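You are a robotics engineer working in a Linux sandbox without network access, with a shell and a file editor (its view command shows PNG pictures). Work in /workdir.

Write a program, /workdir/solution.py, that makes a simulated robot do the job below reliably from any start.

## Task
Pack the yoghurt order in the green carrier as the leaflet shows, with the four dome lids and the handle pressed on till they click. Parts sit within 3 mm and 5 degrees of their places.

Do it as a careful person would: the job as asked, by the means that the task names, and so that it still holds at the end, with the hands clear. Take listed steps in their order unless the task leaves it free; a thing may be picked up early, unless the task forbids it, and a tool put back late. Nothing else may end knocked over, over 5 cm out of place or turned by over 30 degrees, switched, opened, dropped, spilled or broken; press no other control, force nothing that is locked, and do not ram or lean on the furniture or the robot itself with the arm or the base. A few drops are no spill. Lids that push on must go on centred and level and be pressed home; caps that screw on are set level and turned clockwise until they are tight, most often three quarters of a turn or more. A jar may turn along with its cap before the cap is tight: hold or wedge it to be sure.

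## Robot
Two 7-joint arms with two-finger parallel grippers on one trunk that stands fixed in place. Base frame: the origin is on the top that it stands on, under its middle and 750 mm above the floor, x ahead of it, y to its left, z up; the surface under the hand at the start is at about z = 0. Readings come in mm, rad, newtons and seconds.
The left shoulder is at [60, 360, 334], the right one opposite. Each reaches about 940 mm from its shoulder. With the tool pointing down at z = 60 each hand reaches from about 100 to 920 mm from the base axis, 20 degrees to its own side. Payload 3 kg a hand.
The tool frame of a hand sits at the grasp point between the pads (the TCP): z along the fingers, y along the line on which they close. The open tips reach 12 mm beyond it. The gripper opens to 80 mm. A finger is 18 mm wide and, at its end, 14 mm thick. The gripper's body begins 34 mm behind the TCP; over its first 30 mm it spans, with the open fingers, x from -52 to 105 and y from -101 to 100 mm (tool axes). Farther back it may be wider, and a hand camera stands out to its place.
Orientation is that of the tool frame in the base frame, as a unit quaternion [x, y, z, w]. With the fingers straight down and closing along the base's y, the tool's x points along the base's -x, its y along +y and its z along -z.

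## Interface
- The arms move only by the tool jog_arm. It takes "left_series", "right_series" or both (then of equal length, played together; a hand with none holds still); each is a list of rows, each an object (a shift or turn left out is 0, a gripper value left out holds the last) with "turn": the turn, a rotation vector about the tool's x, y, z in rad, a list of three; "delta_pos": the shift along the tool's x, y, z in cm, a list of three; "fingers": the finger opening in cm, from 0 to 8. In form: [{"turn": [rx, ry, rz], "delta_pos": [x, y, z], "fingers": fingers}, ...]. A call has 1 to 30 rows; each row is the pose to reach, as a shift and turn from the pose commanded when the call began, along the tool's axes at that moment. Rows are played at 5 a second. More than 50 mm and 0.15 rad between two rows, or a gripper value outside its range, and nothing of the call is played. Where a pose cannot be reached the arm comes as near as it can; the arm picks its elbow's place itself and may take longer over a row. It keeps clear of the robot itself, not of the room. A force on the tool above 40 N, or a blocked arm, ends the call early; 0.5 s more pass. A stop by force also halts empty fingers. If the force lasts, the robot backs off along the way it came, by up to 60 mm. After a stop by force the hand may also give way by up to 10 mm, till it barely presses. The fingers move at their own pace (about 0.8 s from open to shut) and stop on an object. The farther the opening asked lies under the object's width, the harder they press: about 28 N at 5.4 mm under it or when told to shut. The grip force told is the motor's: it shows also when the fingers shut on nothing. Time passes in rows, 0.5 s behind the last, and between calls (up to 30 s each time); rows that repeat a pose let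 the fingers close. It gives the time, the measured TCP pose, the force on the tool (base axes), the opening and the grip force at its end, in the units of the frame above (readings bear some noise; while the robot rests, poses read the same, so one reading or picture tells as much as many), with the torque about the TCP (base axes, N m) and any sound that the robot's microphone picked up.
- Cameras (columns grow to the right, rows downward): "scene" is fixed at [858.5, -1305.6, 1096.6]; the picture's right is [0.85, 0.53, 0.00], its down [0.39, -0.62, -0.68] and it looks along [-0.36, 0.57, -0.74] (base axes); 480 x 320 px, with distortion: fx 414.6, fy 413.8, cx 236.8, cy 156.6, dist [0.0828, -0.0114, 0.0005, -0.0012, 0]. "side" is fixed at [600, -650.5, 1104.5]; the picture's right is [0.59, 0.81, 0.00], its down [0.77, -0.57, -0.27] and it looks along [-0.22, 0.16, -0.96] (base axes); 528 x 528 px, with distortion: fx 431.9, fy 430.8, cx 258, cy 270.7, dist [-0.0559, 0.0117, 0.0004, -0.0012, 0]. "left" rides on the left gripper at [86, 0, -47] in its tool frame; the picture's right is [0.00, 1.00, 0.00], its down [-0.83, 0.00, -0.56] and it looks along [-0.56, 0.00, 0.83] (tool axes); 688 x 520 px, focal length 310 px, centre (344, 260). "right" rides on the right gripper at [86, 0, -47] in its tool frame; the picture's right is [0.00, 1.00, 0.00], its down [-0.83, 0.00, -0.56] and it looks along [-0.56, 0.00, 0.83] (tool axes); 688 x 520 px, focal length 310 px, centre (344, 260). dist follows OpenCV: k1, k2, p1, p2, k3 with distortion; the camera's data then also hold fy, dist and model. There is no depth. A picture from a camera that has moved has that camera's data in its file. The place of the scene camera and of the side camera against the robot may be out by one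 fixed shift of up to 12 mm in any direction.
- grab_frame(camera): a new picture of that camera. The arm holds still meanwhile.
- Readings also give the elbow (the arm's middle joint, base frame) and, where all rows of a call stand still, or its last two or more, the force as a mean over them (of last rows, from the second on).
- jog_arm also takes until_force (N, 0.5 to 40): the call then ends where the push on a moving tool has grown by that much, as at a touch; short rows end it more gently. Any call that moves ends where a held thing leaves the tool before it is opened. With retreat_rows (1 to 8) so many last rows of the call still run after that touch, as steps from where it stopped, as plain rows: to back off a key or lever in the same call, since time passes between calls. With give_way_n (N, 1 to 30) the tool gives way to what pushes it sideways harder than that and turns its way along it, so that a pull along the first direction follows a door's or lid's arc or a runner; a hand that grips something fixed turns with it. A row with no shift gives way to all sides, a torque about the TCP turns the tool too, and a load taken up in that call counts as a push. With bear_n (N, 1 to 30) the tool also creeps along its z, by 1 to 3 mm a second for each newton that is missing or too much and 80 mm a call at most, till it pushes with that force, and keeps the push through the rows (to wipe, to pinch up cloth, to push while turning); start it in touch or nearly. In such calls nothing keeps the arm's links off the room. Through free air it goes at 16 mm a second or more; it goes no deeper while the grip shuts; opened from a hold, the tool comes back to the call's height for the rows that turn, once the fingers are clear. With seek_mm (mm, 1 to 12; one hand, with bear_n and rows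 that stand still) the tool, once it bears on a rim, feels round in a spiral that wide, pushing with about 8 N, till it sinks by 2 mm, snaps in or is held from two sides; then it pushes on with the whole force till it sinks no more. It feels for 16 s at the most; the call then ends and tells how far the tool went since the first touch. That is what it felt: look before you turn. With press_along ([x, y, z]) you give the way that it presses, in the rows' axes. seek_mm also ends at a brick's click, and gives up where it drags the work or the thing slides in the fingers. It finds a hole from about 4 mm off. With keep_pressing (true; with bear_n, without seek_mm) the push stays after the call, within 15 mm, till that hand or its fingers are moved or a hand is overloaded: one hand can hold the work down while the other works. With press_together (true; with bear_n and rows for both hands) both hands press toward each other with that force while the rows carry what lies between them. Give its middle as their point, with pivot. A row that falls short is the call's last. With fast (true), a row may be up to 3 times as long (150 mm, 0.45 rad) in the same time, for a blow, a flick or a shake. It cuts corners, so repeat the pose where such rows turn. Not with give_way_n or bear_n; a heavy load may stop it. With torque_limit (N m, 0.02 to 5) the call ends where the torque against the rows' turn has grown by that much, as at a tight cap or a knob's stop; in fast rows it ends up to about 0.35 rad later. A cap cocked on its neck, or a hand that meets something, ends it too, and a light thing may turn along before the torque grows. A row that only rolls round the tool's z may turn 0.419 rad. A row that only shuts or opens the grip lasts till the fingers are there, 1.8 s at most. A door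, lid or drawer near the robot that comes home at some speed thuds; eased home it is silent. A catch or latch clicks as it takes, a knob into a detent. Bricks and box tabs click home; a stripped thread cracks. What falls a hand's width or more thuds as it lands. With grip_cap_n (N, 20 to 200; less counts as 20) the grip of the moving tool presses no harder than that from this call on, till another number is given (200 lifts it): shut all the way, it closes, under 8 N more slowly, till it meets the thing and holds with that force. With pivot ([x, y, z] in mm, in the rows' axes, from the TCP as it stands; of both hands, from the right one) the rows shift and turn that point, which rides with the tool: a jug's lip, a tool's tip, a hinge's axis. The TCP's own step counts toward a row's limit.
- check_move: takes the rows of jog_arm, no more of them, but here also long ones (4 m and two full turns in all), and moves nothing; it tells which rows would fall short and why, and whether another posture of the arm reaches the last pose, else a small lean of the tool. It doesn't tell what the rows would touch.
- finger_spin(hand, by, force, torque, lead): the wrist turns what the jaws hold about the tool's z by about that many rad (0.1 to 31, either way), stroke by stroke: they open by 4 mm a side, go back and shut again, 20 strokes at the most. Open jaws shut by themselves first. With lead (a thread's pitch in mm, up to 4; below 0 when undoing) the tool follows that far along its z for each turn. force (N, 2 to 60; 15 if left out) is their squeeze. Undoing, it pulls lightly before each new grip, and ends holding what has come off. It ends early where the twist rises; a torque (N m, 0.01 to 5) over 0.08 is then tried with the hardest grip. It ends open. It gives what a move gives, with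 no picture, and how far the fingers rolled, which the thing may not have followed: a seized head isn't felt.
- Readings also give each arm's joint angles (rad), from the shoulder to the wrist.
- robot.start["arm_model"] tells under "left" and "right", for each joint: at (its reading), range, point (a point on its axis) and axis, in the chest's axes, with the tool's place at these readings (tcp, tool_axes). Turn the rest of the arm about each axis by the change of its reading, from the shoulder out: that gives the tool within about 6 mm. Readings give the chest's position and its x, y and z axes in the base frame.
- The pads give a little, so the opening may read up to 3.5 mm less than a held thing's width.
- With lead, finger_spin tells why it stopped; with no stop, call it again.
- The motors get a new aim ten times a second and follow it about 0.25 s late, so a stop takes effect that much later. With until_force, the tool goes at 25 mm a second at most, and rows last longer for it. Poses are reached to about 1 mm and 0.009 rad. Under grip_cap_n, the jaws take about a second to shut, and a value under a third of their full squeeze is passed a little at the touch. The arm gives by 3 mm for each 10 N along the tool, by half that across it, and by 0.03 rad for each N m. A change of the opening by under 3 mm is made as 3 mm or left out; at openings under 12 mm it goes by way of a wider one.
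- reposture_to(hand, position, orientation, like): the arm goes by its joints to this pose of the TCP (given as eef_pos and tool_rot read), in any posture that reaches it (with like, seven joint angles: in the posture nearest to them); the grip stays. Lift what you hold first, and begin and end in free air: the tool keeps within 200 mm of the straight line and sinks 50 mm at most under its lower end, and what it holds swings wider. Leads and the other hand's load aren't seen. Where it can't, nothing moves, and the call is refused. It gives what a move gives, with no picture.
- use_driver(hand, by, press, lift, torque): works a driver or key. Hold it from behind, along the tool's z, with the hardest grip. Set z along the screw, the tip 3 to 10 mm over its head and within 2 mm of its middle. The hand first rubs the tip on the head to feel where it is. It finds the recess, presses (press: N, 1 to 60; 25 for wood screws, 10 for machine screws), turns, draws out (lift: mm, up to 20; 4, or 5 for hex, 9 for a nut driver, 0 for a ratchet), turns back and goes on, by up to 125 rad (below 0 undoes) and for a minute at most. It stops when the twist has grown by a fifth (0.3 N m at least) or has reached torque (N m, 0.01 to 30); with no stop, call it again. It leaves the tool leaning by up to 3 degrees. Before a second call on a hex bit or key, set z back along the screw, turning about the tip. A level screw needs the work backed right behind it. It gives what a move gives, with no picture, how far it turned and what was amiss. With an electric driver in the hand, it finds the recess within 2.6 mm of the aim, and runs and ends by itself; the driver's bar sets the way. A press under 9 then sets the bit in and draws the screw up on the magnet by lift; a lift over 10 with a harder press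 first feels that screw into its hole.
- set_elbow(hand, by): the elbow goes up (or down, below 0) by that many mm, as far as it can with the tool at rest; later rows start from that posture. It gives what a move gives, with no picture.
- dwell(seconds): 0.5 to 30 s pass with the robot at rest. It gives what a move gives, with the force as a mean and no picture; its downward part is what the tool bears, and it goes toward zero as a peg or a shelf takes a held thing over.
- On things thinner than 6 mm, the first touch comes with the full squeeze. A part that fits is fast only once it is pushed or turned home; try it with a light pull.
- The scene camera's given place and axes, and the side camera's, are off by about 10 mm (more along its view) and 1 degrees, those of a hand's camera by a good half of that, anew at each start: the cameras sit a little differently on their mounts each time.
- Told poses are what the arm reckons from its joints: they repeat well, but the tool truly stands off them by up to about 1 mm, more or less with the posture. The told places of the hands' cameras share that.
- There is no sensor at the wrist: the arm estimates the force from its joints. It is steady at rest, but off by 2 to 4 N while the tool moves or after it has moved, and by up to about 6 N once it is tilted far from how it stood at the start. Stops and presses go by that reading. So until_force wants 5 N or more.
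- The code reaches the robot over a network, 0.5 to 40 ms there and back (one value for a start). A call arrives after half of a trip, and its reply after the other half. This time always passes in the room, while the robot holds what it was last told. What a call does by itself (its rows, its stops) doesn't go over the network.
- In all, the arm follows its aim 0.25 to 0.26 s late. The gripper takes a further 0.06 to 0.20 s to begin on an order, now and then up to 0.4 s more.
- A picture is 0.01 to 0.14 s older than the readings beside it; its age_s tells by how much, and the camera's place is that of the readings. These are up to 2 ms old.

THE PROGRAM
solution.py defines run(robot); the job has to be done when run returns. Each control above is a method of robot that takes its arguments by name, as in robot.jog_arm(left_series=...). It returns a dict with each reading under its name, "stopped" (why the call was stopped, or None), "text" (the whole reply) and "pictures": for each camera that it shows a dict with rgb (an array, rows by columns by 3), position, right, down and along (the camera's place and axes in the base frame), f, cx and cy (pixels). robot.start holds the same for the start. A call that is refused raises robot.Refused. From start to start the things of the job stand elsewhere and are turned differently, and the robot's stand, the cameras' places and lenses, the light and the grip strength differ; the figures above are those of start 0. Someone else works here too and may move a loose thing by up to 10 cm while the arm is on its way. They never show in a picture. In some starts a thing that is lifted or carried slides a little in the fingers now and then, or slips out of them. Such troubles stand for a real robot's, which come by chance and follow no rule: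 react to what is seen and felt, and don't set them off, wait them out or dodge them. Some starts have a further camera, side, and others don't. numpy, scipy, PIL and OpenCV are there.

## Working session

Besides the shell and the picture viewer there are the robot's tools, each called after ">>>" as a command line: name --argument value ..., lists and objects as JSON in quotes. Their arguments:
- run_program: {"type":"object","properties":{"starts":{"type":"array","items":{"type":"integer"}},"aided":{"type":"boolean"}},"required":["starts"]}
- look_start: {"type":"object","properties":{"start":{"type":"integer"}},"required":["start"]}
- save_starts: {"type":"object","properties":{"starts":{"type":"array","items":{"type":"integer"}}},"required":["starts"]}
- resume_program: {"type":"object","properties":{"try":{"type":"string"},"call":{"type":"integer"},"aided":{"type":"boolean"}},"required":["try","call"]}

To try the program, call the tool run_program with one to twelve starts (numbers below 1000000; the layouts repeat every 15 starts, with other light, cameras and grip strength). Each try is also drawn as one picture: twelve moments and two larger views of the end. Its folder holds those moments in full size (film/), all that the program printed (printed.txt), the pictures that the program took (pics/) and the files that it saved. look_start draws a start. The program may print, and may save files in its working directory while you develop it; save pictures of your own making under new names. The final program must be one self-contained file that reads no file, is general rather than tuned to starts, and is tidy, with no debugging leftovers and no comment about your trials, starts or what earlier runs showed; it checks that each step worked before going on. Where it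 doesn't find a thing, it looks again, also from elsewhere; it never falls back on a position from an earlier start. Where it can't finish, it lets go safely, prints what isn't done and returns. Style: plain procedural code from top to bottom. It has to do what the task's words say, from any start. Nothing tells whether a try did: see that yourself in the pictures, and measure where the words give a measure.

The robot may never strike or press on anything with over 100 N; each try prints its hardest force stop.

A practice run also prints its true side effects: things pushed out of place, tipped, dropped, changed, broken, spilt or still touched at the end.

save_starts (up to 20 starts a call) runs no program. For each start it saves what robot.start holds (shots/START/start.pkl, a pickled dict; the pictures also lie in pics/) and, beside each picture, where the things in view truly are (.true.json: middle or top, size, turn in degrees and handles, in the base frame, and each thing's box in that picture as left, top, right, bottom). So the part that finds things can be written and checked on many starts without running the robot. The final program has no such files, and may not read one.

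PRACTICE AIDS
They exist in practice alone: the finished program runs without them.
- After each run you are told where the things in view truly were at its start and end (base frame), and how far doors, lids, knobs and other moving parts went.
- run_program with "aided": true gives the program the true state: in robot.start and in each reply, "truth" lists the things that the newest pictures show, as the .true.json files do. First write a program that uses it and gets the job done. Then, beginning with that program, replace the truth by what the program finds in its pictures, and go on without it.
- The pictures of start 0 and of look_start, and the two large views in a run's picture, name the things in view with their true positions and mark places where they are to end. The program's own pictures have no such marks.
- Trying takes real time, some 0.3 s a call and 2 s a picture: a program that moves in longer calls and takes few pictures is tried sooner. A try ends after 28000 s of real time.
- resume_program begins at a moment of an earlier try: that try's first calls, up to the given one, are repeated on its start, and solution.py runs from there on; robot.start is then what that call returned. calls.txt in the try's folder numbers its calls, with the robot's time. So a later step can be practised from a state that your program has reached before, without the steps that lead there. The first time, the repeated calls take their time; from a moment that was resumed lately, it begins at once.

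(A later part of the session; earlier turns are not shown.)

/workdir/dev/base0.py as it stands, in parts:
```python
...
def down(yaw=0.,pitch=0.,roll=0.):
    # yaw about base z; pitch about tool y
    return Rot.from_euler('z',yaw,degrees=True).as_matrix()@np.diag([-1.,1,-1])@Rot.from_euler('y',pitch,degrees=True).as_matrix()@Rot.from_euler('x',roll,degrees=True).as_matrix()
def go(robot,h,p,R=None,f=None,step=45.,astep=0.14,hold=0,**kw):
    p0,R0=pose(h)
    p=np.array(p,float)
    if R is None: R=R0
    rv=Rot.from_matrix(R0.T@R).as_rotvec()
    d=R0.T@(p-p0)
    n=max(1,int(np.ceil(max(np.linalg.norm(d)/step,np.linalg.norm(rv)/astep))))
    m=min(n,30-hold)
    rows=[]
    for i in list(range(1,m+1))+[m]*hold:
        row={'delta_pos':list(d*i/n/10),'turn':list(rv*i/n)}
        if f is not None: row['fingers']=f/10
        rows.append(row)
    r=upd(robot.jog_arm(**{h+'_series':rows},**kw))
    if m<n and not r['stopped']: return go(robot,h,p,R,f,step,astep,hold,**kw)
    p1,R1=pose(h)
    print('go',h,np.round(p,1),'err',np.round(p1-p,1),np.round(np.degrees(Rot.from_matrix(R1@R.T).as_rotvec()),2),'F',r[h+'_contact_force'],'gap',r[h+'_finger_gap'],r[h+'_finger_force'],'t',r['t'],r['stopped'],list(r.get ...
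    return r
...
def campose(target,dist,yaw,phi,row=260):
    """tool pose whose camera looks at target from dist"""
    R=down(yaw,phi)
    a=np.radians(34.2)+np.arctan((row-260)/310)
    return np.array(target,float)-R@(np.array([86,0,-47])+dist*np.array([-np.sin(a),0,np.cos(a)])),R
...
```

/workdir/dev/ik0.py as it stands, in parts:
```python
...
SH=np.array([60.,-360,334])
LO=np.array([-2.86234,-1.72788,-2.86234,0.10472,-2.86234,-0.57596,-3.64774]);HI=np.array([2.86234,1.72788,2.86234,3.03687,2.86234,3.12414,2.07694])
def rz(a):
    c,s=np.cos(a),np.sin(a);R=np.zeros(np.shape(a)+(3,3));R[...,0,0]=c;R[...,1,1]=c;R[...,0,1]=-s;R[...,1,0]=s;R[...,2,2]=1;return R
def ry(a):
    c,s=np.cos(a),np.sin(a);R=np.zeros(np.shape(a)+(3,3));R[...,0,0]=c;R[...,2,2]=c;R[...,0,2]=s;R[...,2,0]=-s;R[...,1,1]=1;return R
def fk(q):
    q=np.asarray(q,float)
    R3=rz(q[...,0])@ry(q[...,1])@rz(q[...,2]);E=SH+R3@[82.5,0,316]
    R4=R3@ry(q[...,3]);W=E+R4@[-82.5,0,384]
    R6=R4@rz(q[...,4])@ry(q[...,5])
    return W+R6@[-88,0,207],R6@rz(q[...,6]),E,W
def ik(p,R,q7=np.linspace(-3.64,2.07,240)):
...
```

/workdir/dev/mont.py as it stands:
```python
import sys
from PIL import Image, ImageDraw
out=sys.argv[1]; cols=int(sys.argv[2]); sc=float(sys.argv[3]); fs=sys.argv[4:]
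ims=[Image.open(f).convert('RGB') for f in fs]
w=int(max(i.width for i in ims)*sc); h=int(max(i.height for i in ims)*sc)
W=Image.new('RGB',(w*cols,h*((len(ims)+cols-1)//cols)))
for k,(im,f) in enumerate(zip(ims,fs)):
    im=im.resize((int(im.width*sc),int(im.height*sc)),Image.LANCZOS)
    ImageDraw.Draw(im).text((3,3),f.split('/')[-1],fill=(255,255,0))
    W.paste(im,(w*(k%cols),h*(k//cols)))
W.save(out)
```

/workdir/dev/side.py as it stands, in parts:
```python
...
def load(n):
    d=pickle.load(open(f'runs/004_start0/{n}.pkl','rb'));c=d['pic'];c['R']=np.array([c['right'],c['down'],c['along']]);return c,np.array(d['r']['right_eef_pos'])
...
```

```bash
cd /workdir; cat > dev/map.py <<'E'
import sys; sys.path.insert(0,'dev')
from ik0 import *
from base0 import down
np.set_printoptions(precision=2,suppress=True,linewidth=220)
for lean in (-25,-15,0,15,25,35):
  print('lean',lean)
  for z in (25,60,100,140,180,220,260):
    s=''
    for r in (150,180,210,240,270,300,330,360):
        R=down(0,lean)
        q,m=ik(np.array([60+r,-360,z]),R,np.linspace(-3.14,3.14,200))
        LO2=LO.copy()
        best=[]
        q1,_=ik(np.array([60+r,-360,z]),R@rz(np.pi))
        q=np.concatenate([q,q1])
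        if len(q)==0: s+='        -         |';continue
        m=np.minimum(q-LO,HI-q)[:,:6].min(1)
        E=fk(q)[2]
        k=np.argmax(m-np.maximum(0,-20-E[:,0])/100)
        s+=' %.2f q5%4.1f e%4d |'%(m[k],abs(q[k,4]),E[k,0])
    print('z%3d'%z,s)
E
python dev/map.py
```

```text
lean -25
z 25         -         |        -         |        -         | 0.06 q5 2.8 e 137 | 0.14 q5 2.7 e 153 | 0.21 q5 2.6 e 166 | 0.29 q5 2.6 e 179 | 0.37 q5 2.5 e 193 |
z 60         -         |        -         |        -         | 0.05 q5 2.8 e 123 | 0.13 q5 2.7 e 138 | 0.21 q5 2.7 e 154 | 0.28 q5 2.6 e 170 | 0.36 q5 2.5 e 185 |
z100         -         |        -         |        -         | 0.04 q5 2.8 e  77 | 0.12 q5 2.7 e 100 | 0.20 q5 2.7 e 122 | 0.28 q5 2.6 e 141 | 0.36 q5 2.5 e 161 |
z140         -         |        -         |        -         | 0.04 q5 2.8 e  28 | 0.13 q5 2.7 e  58 | 0.21 q5 2.7 e  85 | 0.29 q5 2.6 e 110 | 0.37 q5 2.5 e 133 |
z180         -         |        -         |        -         | 0.07 q5 2.8 e -13 | 0.15 q5 2.7 e  20 | 0.23 q5 2.6 e  51 | 0.31 q5 2.5 e  79 | 0.34 q5 2.5 e 107 |
z220         -         |        -         | 0.00 q5 2.6 e -73 | 0.00 q5 2.3 e -21 | 0.18 q5 2.7 e  -9 | 0.20 q5 2.7 e  23 | 0.21 q5 2.6 e  54 | 0.21 q5 2.6 e  83 |
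z260         -         |        -         |        -         | 0.00 q5 2.7 e -64 | 0.00 q5 2.6 e -25 | 0.08 q5 2.8 e   0 | 0.09 q5 2.8 e  32 | 0.09 q5 2.8 e  62 |
lean -15
z 25         -         | 0.02 q5 2.8 e 169 | 0.10 q5 2.8 e 179 | 0.17 q5 2.7 e 190 | 0.25 q5 2.6 e 203 | 0.33 q5 2.5 e 216 | 0.41 q5 2.4 e 230 | 0.50 q5 2.4 e 244 |
z 60         -         |        -         | 0.08 q5 2.8 e 143 | 0.16 q5 2.7 e 159 | 0.24 q5 2.6 e 175 | 0.32 q5 2.5 e 191 | 0.40 q5 2.5 e 207 | 0.49 q5 2.4 e 224 |
z100         -         |        -         | 0.06 q5 2.8 e  92 | 0.15 q5 2.7 e 116 | 0.23 q5 2.6 e 137 | 0.31 q5 2.5 e 158 | 0.40 q5 2.5 e 178 | 0.36 q5 2.5 e 199 |
z140         -         |        -         | 0.07 q5 2.8 e  43 | 0.15 q5 2.7 e  73 | 0.24 q5 2.6 e  99 | 0.29 q5 2.6 e 125 | 0.27 q5 2.6 e 149 | 0.24 q5 2.6 e 172 |
z180         -         | 0.00 q5 2.7 e -31 | 0.09 q5 2.8 e   2 | 0.16 q5 2.7 e  36 | 0.17 q5 2.7 e  66 | 0.16 q5 2.7 e  94 | 0.15 q5 2.7 e 120 | 0.17 q5 1.6 e  10 |
z220         -         |        -         | 0.00 q5 2.8 e -30 | 0.03 q5 2.8 e   3 | 0.04 q5 2.8 e  36 | 0.05 q5 2.8 e  66 | 0.10 q5 1.5 e -13 | 0.19 q5 1.5 e  12 |
z260         -         |        -         |        -         |        -         |        -         | 0.01 q5 1.3 e -29 | 0.14 q5 1.3 e -13 | 0.22 q5 1.4 e  16 |
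lean 0
z 25  0.11 q5 2.7 e 214 | 0.19 q5 2.7 e 222 | 0.27 q5 2.6 e 233 | 0.35 q5 2.5 e 244 | 0.37 q5 2.5 e 256 | 0.31 q5 2.5 e 269 | 0.31 q5 1.7 e 122 | 0.39 q5 1.6 e 140 |
z 60  0.08 q5 2.8 e 170 | 0.16 q5 2.7 e 184 | 0.24 q5 2.6 e 199 | 0.32 q5 2.5 e 213 | 0.27 q5 2.6 e 229 | 0.22 q5 2.6 e 243 | 0.26 q5 1.7 e  69 | 0.35 q5 1.6 e 102 |
z100  0.06 q5 2.8 e 116 | 0.14 q5 2.7 e 137 | 0.23 q5 2.6 e 157 | 0.20 q5 2.7 e 177 | 0.16 q5 2.7 e 195 | 0.14 q5 1.7 e   6 | 0.23 q5 1.4 e  65 | 0.32 q5 1.4 e  91 |
z140  0.06 q5 2.8 e  63 | 0.11 q5 2.8 e  91 | 0.10 q5 2.8 e 116 | 0.08 q5 2.8 e 140 | 0.06 q5 2.8 e 162 | 0.13 q5 1.5 e   3 | 0.22 q5 1.5 e  37 | 0.31 q5 1.5 e  67 |
z180         -         |        -         |        -         |        -         | 0.06 q5 1.4 e -23 | 0.15 q5 1.4 e   7 | 0.23 q5 1.3 e  33 | 0.32 q5 1.3 e  63 |
z220         -         |        -         |        -         | 0.01 q5 1.2 e -48 | 0.10 q5 1.2 e -19 | 0.18 q5 1.2 e   7 | 0.26 q5 1.2 e  31 | 0.35 q5 1.2 e  55 |
z260         -         |        -         |        -         | 0.02 q5 1.0 e -32 | 0.15 q5 1.0 e -18 | 0.23 q5 1.1 e   8 | 0.30 q5 1.1 e  29 | 0.38 q5 1.1 e  49 |
lean 15
z 25  0.28 q5 2.6 e 265 | 0.23 q5 2.6 e 272 | 0.17 q5 2.7 e 280 | 0.17 q5 1.7 e  12 | 0.26 q5 1.4 e 105 | 0.34 q5 1.5 e 113 | 0.43 q5 1.4 e 133 | 0.52 q5 1.4 e 163 |
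z 60  0.20 q5 2.7 e 230 | 0.14 q5 2.7 e 241 | 0.10 q5 2.8 e 252 | 0.14 q5 1.6 e   3 | 0.23 q5 1.5 e  55 | 0.32 q5 1.4 e  82 | 0.40 q5 1.4 e 116 | 0.49 q5 1.3 e 141 |
z100  0.08 q5 2.8 e 187 | 0.04 q5 2.8 e 202 | 0.01 q5 1.3 e -18 | 0.12 q5 1.4 e   1 | 0.21 q5 1.4 e  37 | 0.30 q5 1.4 e  68 | 0.39 q5 1.3 e  99 | 0.47 q5 1.2 e 129 |
z140         -         |        -         | 0.01 q5 1.3 e -31 | 0.13 q5 1.3 e   1 | 0.21 q5 1.3 e  31 | 0.30 q5 1.2 e  62 | 0.38 q5 1.2 e  89 | 0.47 q5 1.2 e 116 |
z180         -         |        -         | 0.00 q5 1.2 e -20 | 0.15 q5 1.1 e   3 | 0.23 q5 1.1 e  29 | 0.31 q5 1.1 e  58 | 0.40 q5 1.1 e  83 | 0.49 q5 1.1 e 107 |
z220         -         | 0.01 q5 0.9 e -51 | 0.10 q5 1.0 e -22 | 0.18 q5 1.0 e   5 | 0.26 q5 1.0 e  30 | 0.34 q5 1.0 e  54 | 0.42 q5 1.0 e  75 | 0.51 q5 1.0 e  99 |
z260  0.01 q5 0.7 e -80 | 0.01 q5 0.8 e -30 | 0.15 q5 0.8 e -18 | 0.23 q5 0.8 e   3 | 0.31 q5 0.9 e  26 | 0.39 q5 0.9 e  50 | 0.47 q5 0.9 e  72 | 0.55 q5 0.9 e  92 |
lean 25
z 25  0.12 q5 2.7 e 295 | 0.11 q5 1.5 e  28 | 0.20 q5 1.5 e  49 | 0.28 q5 1.4 e  76 | 0.37 q5 1.4 e 106 | 0.45 q5 1.3 e 139 | 0.53 q5 1.2 e 166 | 0.62 q5 1.1 e 197 |
z 60  0.04 q5 2.8 e 265 | 0.08 q5 1.4 e -12 | 0.17 q5 1.5 e  12 | 0.25 q5 1.3 e  59 | 0.34 q5 1.3 e  90 | 0.42 q5 1.2 e 122 | 0.51 q5 1.2 e 149 | 0.59 q5 1.1 e 179 |
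z100         -         | 0.04 q5 1.2 e -19 | 0.15 q5 1.3 e  10 | 0.24 q5 1.3 e  44 | 0.32 q5 1.2 e  76 | 0.41 q5 1.2 e 107 | 0.50 q5 1.1 e 134 | 0.58 q5 1.1 e 160 |
z140         -         | 0.07 q5 1.2 e -24 | 0.15 q5 1.2 e   9 | 0.24 q5 1.1 e  40 | 0.32 q5 1.1 e  69 | 0.41 q5 1.1 e  97 | 0.50 q5 1.0 e 123 | 0.58 q5 1.0 e 147 |
z180         -         | 0.07 q5 1.0 e -18 | 0.17 q5 1.0 e  10 | 0.25 q5 1.0 e  38 | 0.34 q5 1.0 e  65 | 0.42 q5 1.0 e  89 | 0.50 q5 0.9 e 113 | 0.59 q5 0.9 e 136 |
z220  0.01 q5 0.8 e -39 | 0.12 q5 0.8 e -18 | 0.20 q5 0.9 e  11 | 0.28 q5 0.9 e  37 | 0.36 q5 0.9 e  60 | 0.45 q5 0.9 e  84 | 0.53 q5 0.8 e 106 | 0.62 q5 0.8 e 128 |
z260  0.01 q5 0.7 e -20 | 0.18 q5 0.7 e -15 | 0.25 q5 0.7 e   8 | 0.33 q5 0.7 e  32 | 0.40 q5 0.8 e  53 | 0.49 q5 0.8 e  77 | 0.57 q5 0.8 e  98 | 0.66 q5 0.7 e 119 |
lean 35
z 25  0.15 q5 1.5 e -10 | 0.23 q5 1.4 e  36 | 0.31 q5 1.3 e  83 | 0.39 q5 1.3 e 116 | 0.47 q5 1.2 e 151 | 0.55 q5 1.1 e 176 | 0.64 q5 1.0 e 205 | 0.72 q5 0.9 e 234 |
z 60  0.11 q5 1.4 e  -9 | 0.19 q5 1.3 e  30 | 0.28 q5 1.3 e  62 | 0.36 q5 1.2 e  99 | 0.45 q5 1.1 e 130 | 0.53 q5 1.1 e 159 | 0.61 q5 1.0 e 188 | 0.70 q5 0.9 e 213 |
z100  0.09 q5 1.2 e -18 | 0.18 q5 1.2 e  18 | 0.26 q5 1.1 e  54 | 0.35 q5 1.1 e  86 | 0.43 q5 1.0 e 116 | 0.51 q5 1.0 e 144 | 0.60 q5 0.9 e 169 | 0.69 q5 0.9 e 194 |
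z140  0.09 q5 1.1 e -18 | 0.17 q5 1.0 e  16 | 0.26 q5 1.0 e  47 | 0.34 q5 1.0 e  77 | 0.43 q5 0.9 e 105 | 0.51 q5 0.9 e 131 | 0.60 q5 0.9 e 155 | 0.69 q5 0.8 e 179 |
z180  0.10 q5 0.9 e -16 | 0.19 q5 0.9 e  15 | 0.27 q5 0.9 e  44 | 0.35 q5 0.9 e  70 | 0.44 q5 0.8 e  96 | 0.52 q5 0.8 e 120 | 0.61 q5 0.8 e 144 | 0.70 q5 0.7 e 167 |
z220  0.14 q5 0.7 e -11 | 0.21 q5 0.8 e  15 | 0.30 q5 0.8 e  42 | 0.38 q5 0.8 e  65 | 0.46 q5 0.7 e  89 | 0.55 q5 0.7 e 112 | 0.64 q5 0.7 e 134 | 0.72 q5 0.7 e 155 |
z260  0.18 q5 0.6 e -12 | 0.26 q5 0.6 e  14 | 0.33 q5 0.6 e  40 | 0.42 q5 0.7 e  62 | 0.50 q5 0.7 e  83 | 0.58 q5 0.6 e 104 | 0.67 q5 0.6 e 124 | 0.76 q5 0.6 e 145 |
```

```bash
cd /workdir; cat > dev/t1.py <<'E'
import sys; sys.path.insert(0,'dev')
from ik0 import *
from base0 import *
import glob
C=[363,-453,42]
L=[(C,260,0,34),(C,260,60,34),(C,260,-60,34),(C,230,-100,15),(C,230,100,15),(C,200,170,0),(C,220,0,10),(C,300,-30,50),
        ([408,-498,42],150,0,34),([463,-453,42],140,0,34),([463,-453,42],140,90,10),
        ([404,-824,40],150,-90,-10),([404,-824,40],170,0,34),([483,-590,20],150,-45,-15),([483,-590,20],150,-30,34)]
for i,l in enumerate(L):
    v=pickle.load(open('runs/003_start0/v%02d.pkl'%i,'rb'));c=v['pic'];r=v['r']
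    p,R=campose(*l,220)
    Rc=np.array([c['right'],c['down'],c['along']]).T
    Rt=Rot.from_quat(r['right_tool_rot']).as_matrix()
    M=np.array([[0,1,0],[-.827,0,-.562],[-.562,0,.827]]).T
    print(R.T@(c['position']-p),np.degrees(Rot.from_matrix(R.T@Rc@M.T).as_rotvec()),'|',Rt.T@(c['position']-np.array(r['right_eef_pos'])),np.degrees(Rot.from_matrix(Rt.T@Rc@M.T).as_rotvec()))
print(c['position'],c['right'],r['right_tool_rot'],{k:c[k] for k in c if k!='rgb'})
print(r['text'])
for s in range(15):
    r=pickle.load(open('shots/%d/start.pkl'%s,'rb'));q=np.array(r['right_joint angles'])
    U=SH+rz(q[0])@ry(q[1])@[0,0,316]
    print(s,q,U,fk(q)[2],r['left_eef_pos'])
E
python dev/t1.py
```

```text
[ 85.49   0.3  -47.37] [-0.02 -0.   -0.09] | [ 85.55   0.24 -47.51] [-0.06  0.03  0.02]
[ 85.94   0.34 -47.31] [ 0.01  0.02 -0.08] | [ 85.66   0.35 -47.59] [ 0.05 -0.04  0.03]
[ 85.45  -0.15 -47.4 ] [-0.13 -0.02  0.12] | [ 86.03   0.31 -47.24] [ 0.03 -0.05 -0.1 ]
[ 85.64   0.66 -46.79] [ 0.32 -0.14  0.16] | [ 86.08  -0.04 -47.46] [-0.06 -0.04 -0.05]
[ 85.58   0.73 -47.11] [0.28 0.1  0.14] | [ 85.48  -0.04 -47.24] [-0.02  0.06  0.  ]
[ 85.55  -0.51 -48.16] [-0.01  0.26  0.02] | [ 85.86  -0.33 -47.19] [-0.04 -0.08 -0.08]
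[ 86.04   0.6  -47.04] [ 0.09  0.02 -0.15] | [ 85.82   0.26 -47.44] [ 0.08  0.03 -0.04]
[ 85.84   0.34 -47.44] [ 0.12 -0.02 -0.14] | [ 85.84   0.17 -47.38] [0.   0.02 0.01]
[ 85.5    0.   -48.26] [-0.15 -0.03 -0.07] | [ 85.77   0.24 -47.48] [-0.04  0.   -0.03]
[ 86.44   0.6  -48.14] [0.15 0.03 0.18] | [ 85.78   0.08 -47.37] [-0.04 -0.05  0.01]
[ 85.23   0.3  -47.65] [-0.19  0.13 -0.12] | [ 85.37   0.17 -47.83] [-0.04  0.07 -0.02]
[ 85.98   0.5  -47.98] [ 0.1  -0.07 -0.14] | [ 86.12  -0.13 -47.24] [ 0.03 -0.09 -0.05]
[ 84.87  -0.4  -46.82] [-0.11  0.04 -0.09] | [ 85.86  -0.06 -47.32] [-0.   -0.04 -0.06]
[ 86.1    0.71 -47.92] [-0.05  0.34 -0.14] | [ 86.21   0.24 -47.03] [ 0.01 -0.13 -0.06]
[ 85.88  -0.19 -47.89] [0.02 0.1  0.14] | [ 85.85   0.31 -47.44] [ 0.09  0.02 -0.03]
[ 499.6 -599.8  169.5] [ 0.5   0.87 -0.  ] [0.249, 0.923, 0.076, -0.283] {'position': array([ 499.6, -599.8,  169.5]), 'right': array([ 0.5 ,  0.87, -0.  ]), 'down': array([ 0.87, -0.5 ,  0.  ]), 'along': array([ 0., -0., -1.]), 'f': 309.6, 'cx': 344.0, 'cy': 260.0, 'age_s': 0.047}
t: 59.9
left_eef_pos: [499.7, 349.4, 350.1]
left_tool_rot: [0.0, 1.0, 0.0, 0.0]
left_contact_force: [-1.0, 1.0, 1.7]
left_wrist_torque: [-0.21, -0.15, 0.13]
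left_finger_gap: 79.9
left_finger_force: 0.0
left_joint angles: [0.267, -0.349, -0.225, 2.386, -0.086, 1.098, 0.094]
left_elbow: [34.0, 386.0, 658.8]
right_eef_pos: [537.9, -622.5, 82.1]
right_tool_rot: [0.249, 0.923, 0.076, -0.283]
right_contact_force: [-1.9, 2.6, 0.5]
right_wrist_torque: [-0.22, -0.11, 0.07]
right_finger_gap: 79.9
right_finger_force: 0.1
right_joint angles: [-0.546, 0.691, 0.047, 1.693, -0.019, 1.353, 0.035]
right_elbow: [288.0, -493.9, 524.9]
right joints allow a turn about the tool's z of: [2.618, -4.189]
chest position: [-0.0, -0.0, 333.9]
chest axes: [[1.0, -0.0001, 0.0], [0.0001, 1.0, 0.0], [0.0, 0.0, 1.0]]
0 [-0.44 -0.72 -0.02  2.67 -0.02  1.19 -0.45] [-129.16 -270.95  570.94] [ -74.05 -299.08  625.51] [559.5, -32.0, 321.0]
1 [-0.39 -0.44 -0.    2.52 -0.    1.06 -0.39] [ -65.22 -309.11  619.63] [   3.77 -337.42  654.92] [554.3, -80.7, 297.2]
2 [-0.36 -0.66 -0.    2.71 -0.    1.09 -0.37] [-121.21 -290.75  583.44] [ -60.47 -314.23  634.09] [564.2, -96.4, 259.3]
3 [-0.43 -0.86 -0.    2.74 -0.    1.26 -0.43] [-158.53 -260.04  539.21] [-109.87 -282.48  601.95] [483.6, -41.7, 364.3]
4 [-1.54 -0.38 -0.01  2.49 -0.    1.03 -1.55] [  56.75 -243.13  627.58] [  58.3  -319.76  658.1 ] [529.8, -90.2, 357.5]
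5 [-1.55 -0.38 -0.    2.49 -0.    1.03 -1.55] [  57.1  -243.12  627.58] [  58.75 -319.75  658.1 ] [556.5, -59.2, 324.8]
6 [-0.26 -0.91 -0.06  2.78 -0.05  1.27 -0.28] [-181.53 -295.23  527.19] [-134.13 -312.89  592.37] [559.0, -108.0, 306.5]
7 [-0.35 -0.58  0.06  2.77  0.04  0.95 -0.32] [-101.92 -301.63  599.01] [ -35.24 -320.32  643.86] [554.3, -77.6, 353.4]
8 [-0.18 -0.96 -0.05  2.78 -0.04  1.33 -0.2 ] [-195.22 -313.56  514.45] [-149.7  -326.2   582.09] [552.2, -90.9, 339.6]
9 [-0.07 -1.03 -0.19  2.82 -0.17  1.34 -0.14] [-210.18 -340.24  496.68] [-169.75 -358.98  566.11] [620.8, -85.7, 294.9]
10 [-0.37 -0.5  -0.01  2.48 -0.01  1.16 -0.37] [ -82.19 -305.34  610.86] [ -15.02 -332.05  650.63] [556.6, -59.8, 352.0]
11 [-0.32 -0.63  0.08  2.76  0.05  1.   -0.28] [-116.95 -302.14  589.34] [ -51.76 -316.61  637.79] [561.8, -57.7, 325.6]
12 [-0.47 -0.48 -0.    2.47  0.    1.16 -0.47] [ -71.48 -293.54  613.56] [  -6.42 -326.61  652.02] [484.3, -32.0, 276.0]
13 [-1.52 -0.28 -0.04  2.59 -0.01  0.83 -1.54] [  55.32 -273.1   637.78] [  56.7  -352.4   660.49] [550.8, -99.6, 268.8]
14 [-0.55 -0.67  0.07  2.78  0.05  1.02 -0.52] [-107.17 -258.66  582.28] [ -48.88 -287.24  633.19] [532.2, -2.8, 299.6]
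```

```bash
cd /workdir; python dev/mont.py pics/m.png 2 1.2 runs/004_start0/{handL1,potL,lidL,handleL0}.png
```

```text
(no output)
```

View /workdir/pics/m.png

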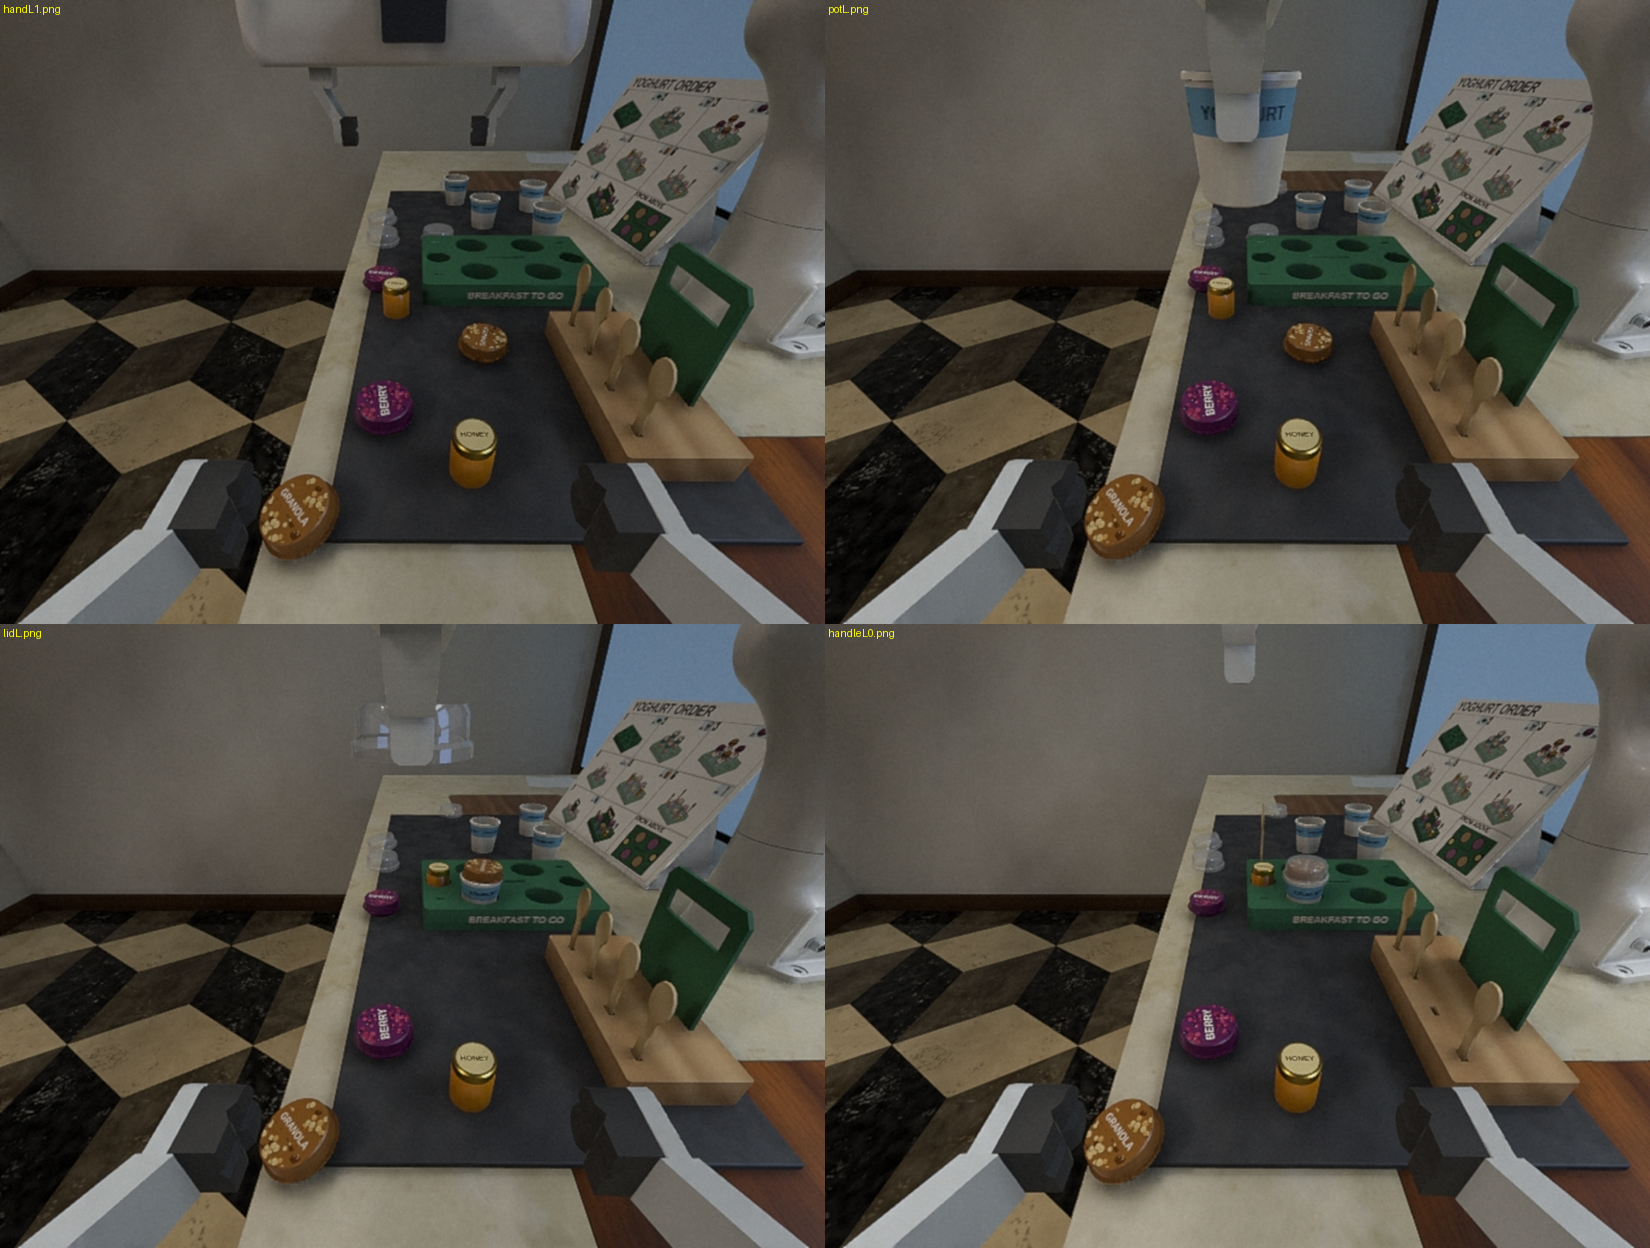

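```bash
cd /workdir; cat > dev/t2.py <<'E'
import numpy as np, cv2, pickle
T=[]
for s in range(15):
    r=pickle.load(open('shots/%d/start.pkl'%s,'rb'))
    for nm in ('scene',):
        c=r['pictures'][nm]
        X,Y=np.meshgrid(np.arange(-500,700,4.),np.arange(-1200,500,4.),indexing='ij')
        P=np.stack([X,Y,0*X],-1).reshape(-1,3)
        R=np.array([c['right'],c['down'],c['along']])
        uv=cv2.projectPoints((P-c['position'])@R.T,np.zeros(3),np.zeros(3),np.array([[c['f'],0,c['cx']],[0,c.get('fy',c['f']),c['cy']],[0,0,1]]),np.array(c.get('dist',[0]*5),float))[0].reshape(X.shape+(2,)).astype('float32')
        im=cv2.remap(c['rgb'],uv[...,0],uv[...,1],cv2.INTER_LINEAR)
        im=(255*(im/255)**.7).astype('uint8')
        for x in (-300,-200,-100,600): cv2.line(im,(0,(x+500)//4),(425,(x+500)//4),(255,0,0),1)
        cv2.putText(im,str(s),(5,20),0,.7,(255,255,0),2)
        T.append(im)
T.append(T[0]*0)
cv2.imwrite('pics/m.png',np.vstack([np.hstack(T[i:i+4]) for i in range(0,16,4)])[...,::-1])
E
python dev/t2.py
```

```text
(no output)
```

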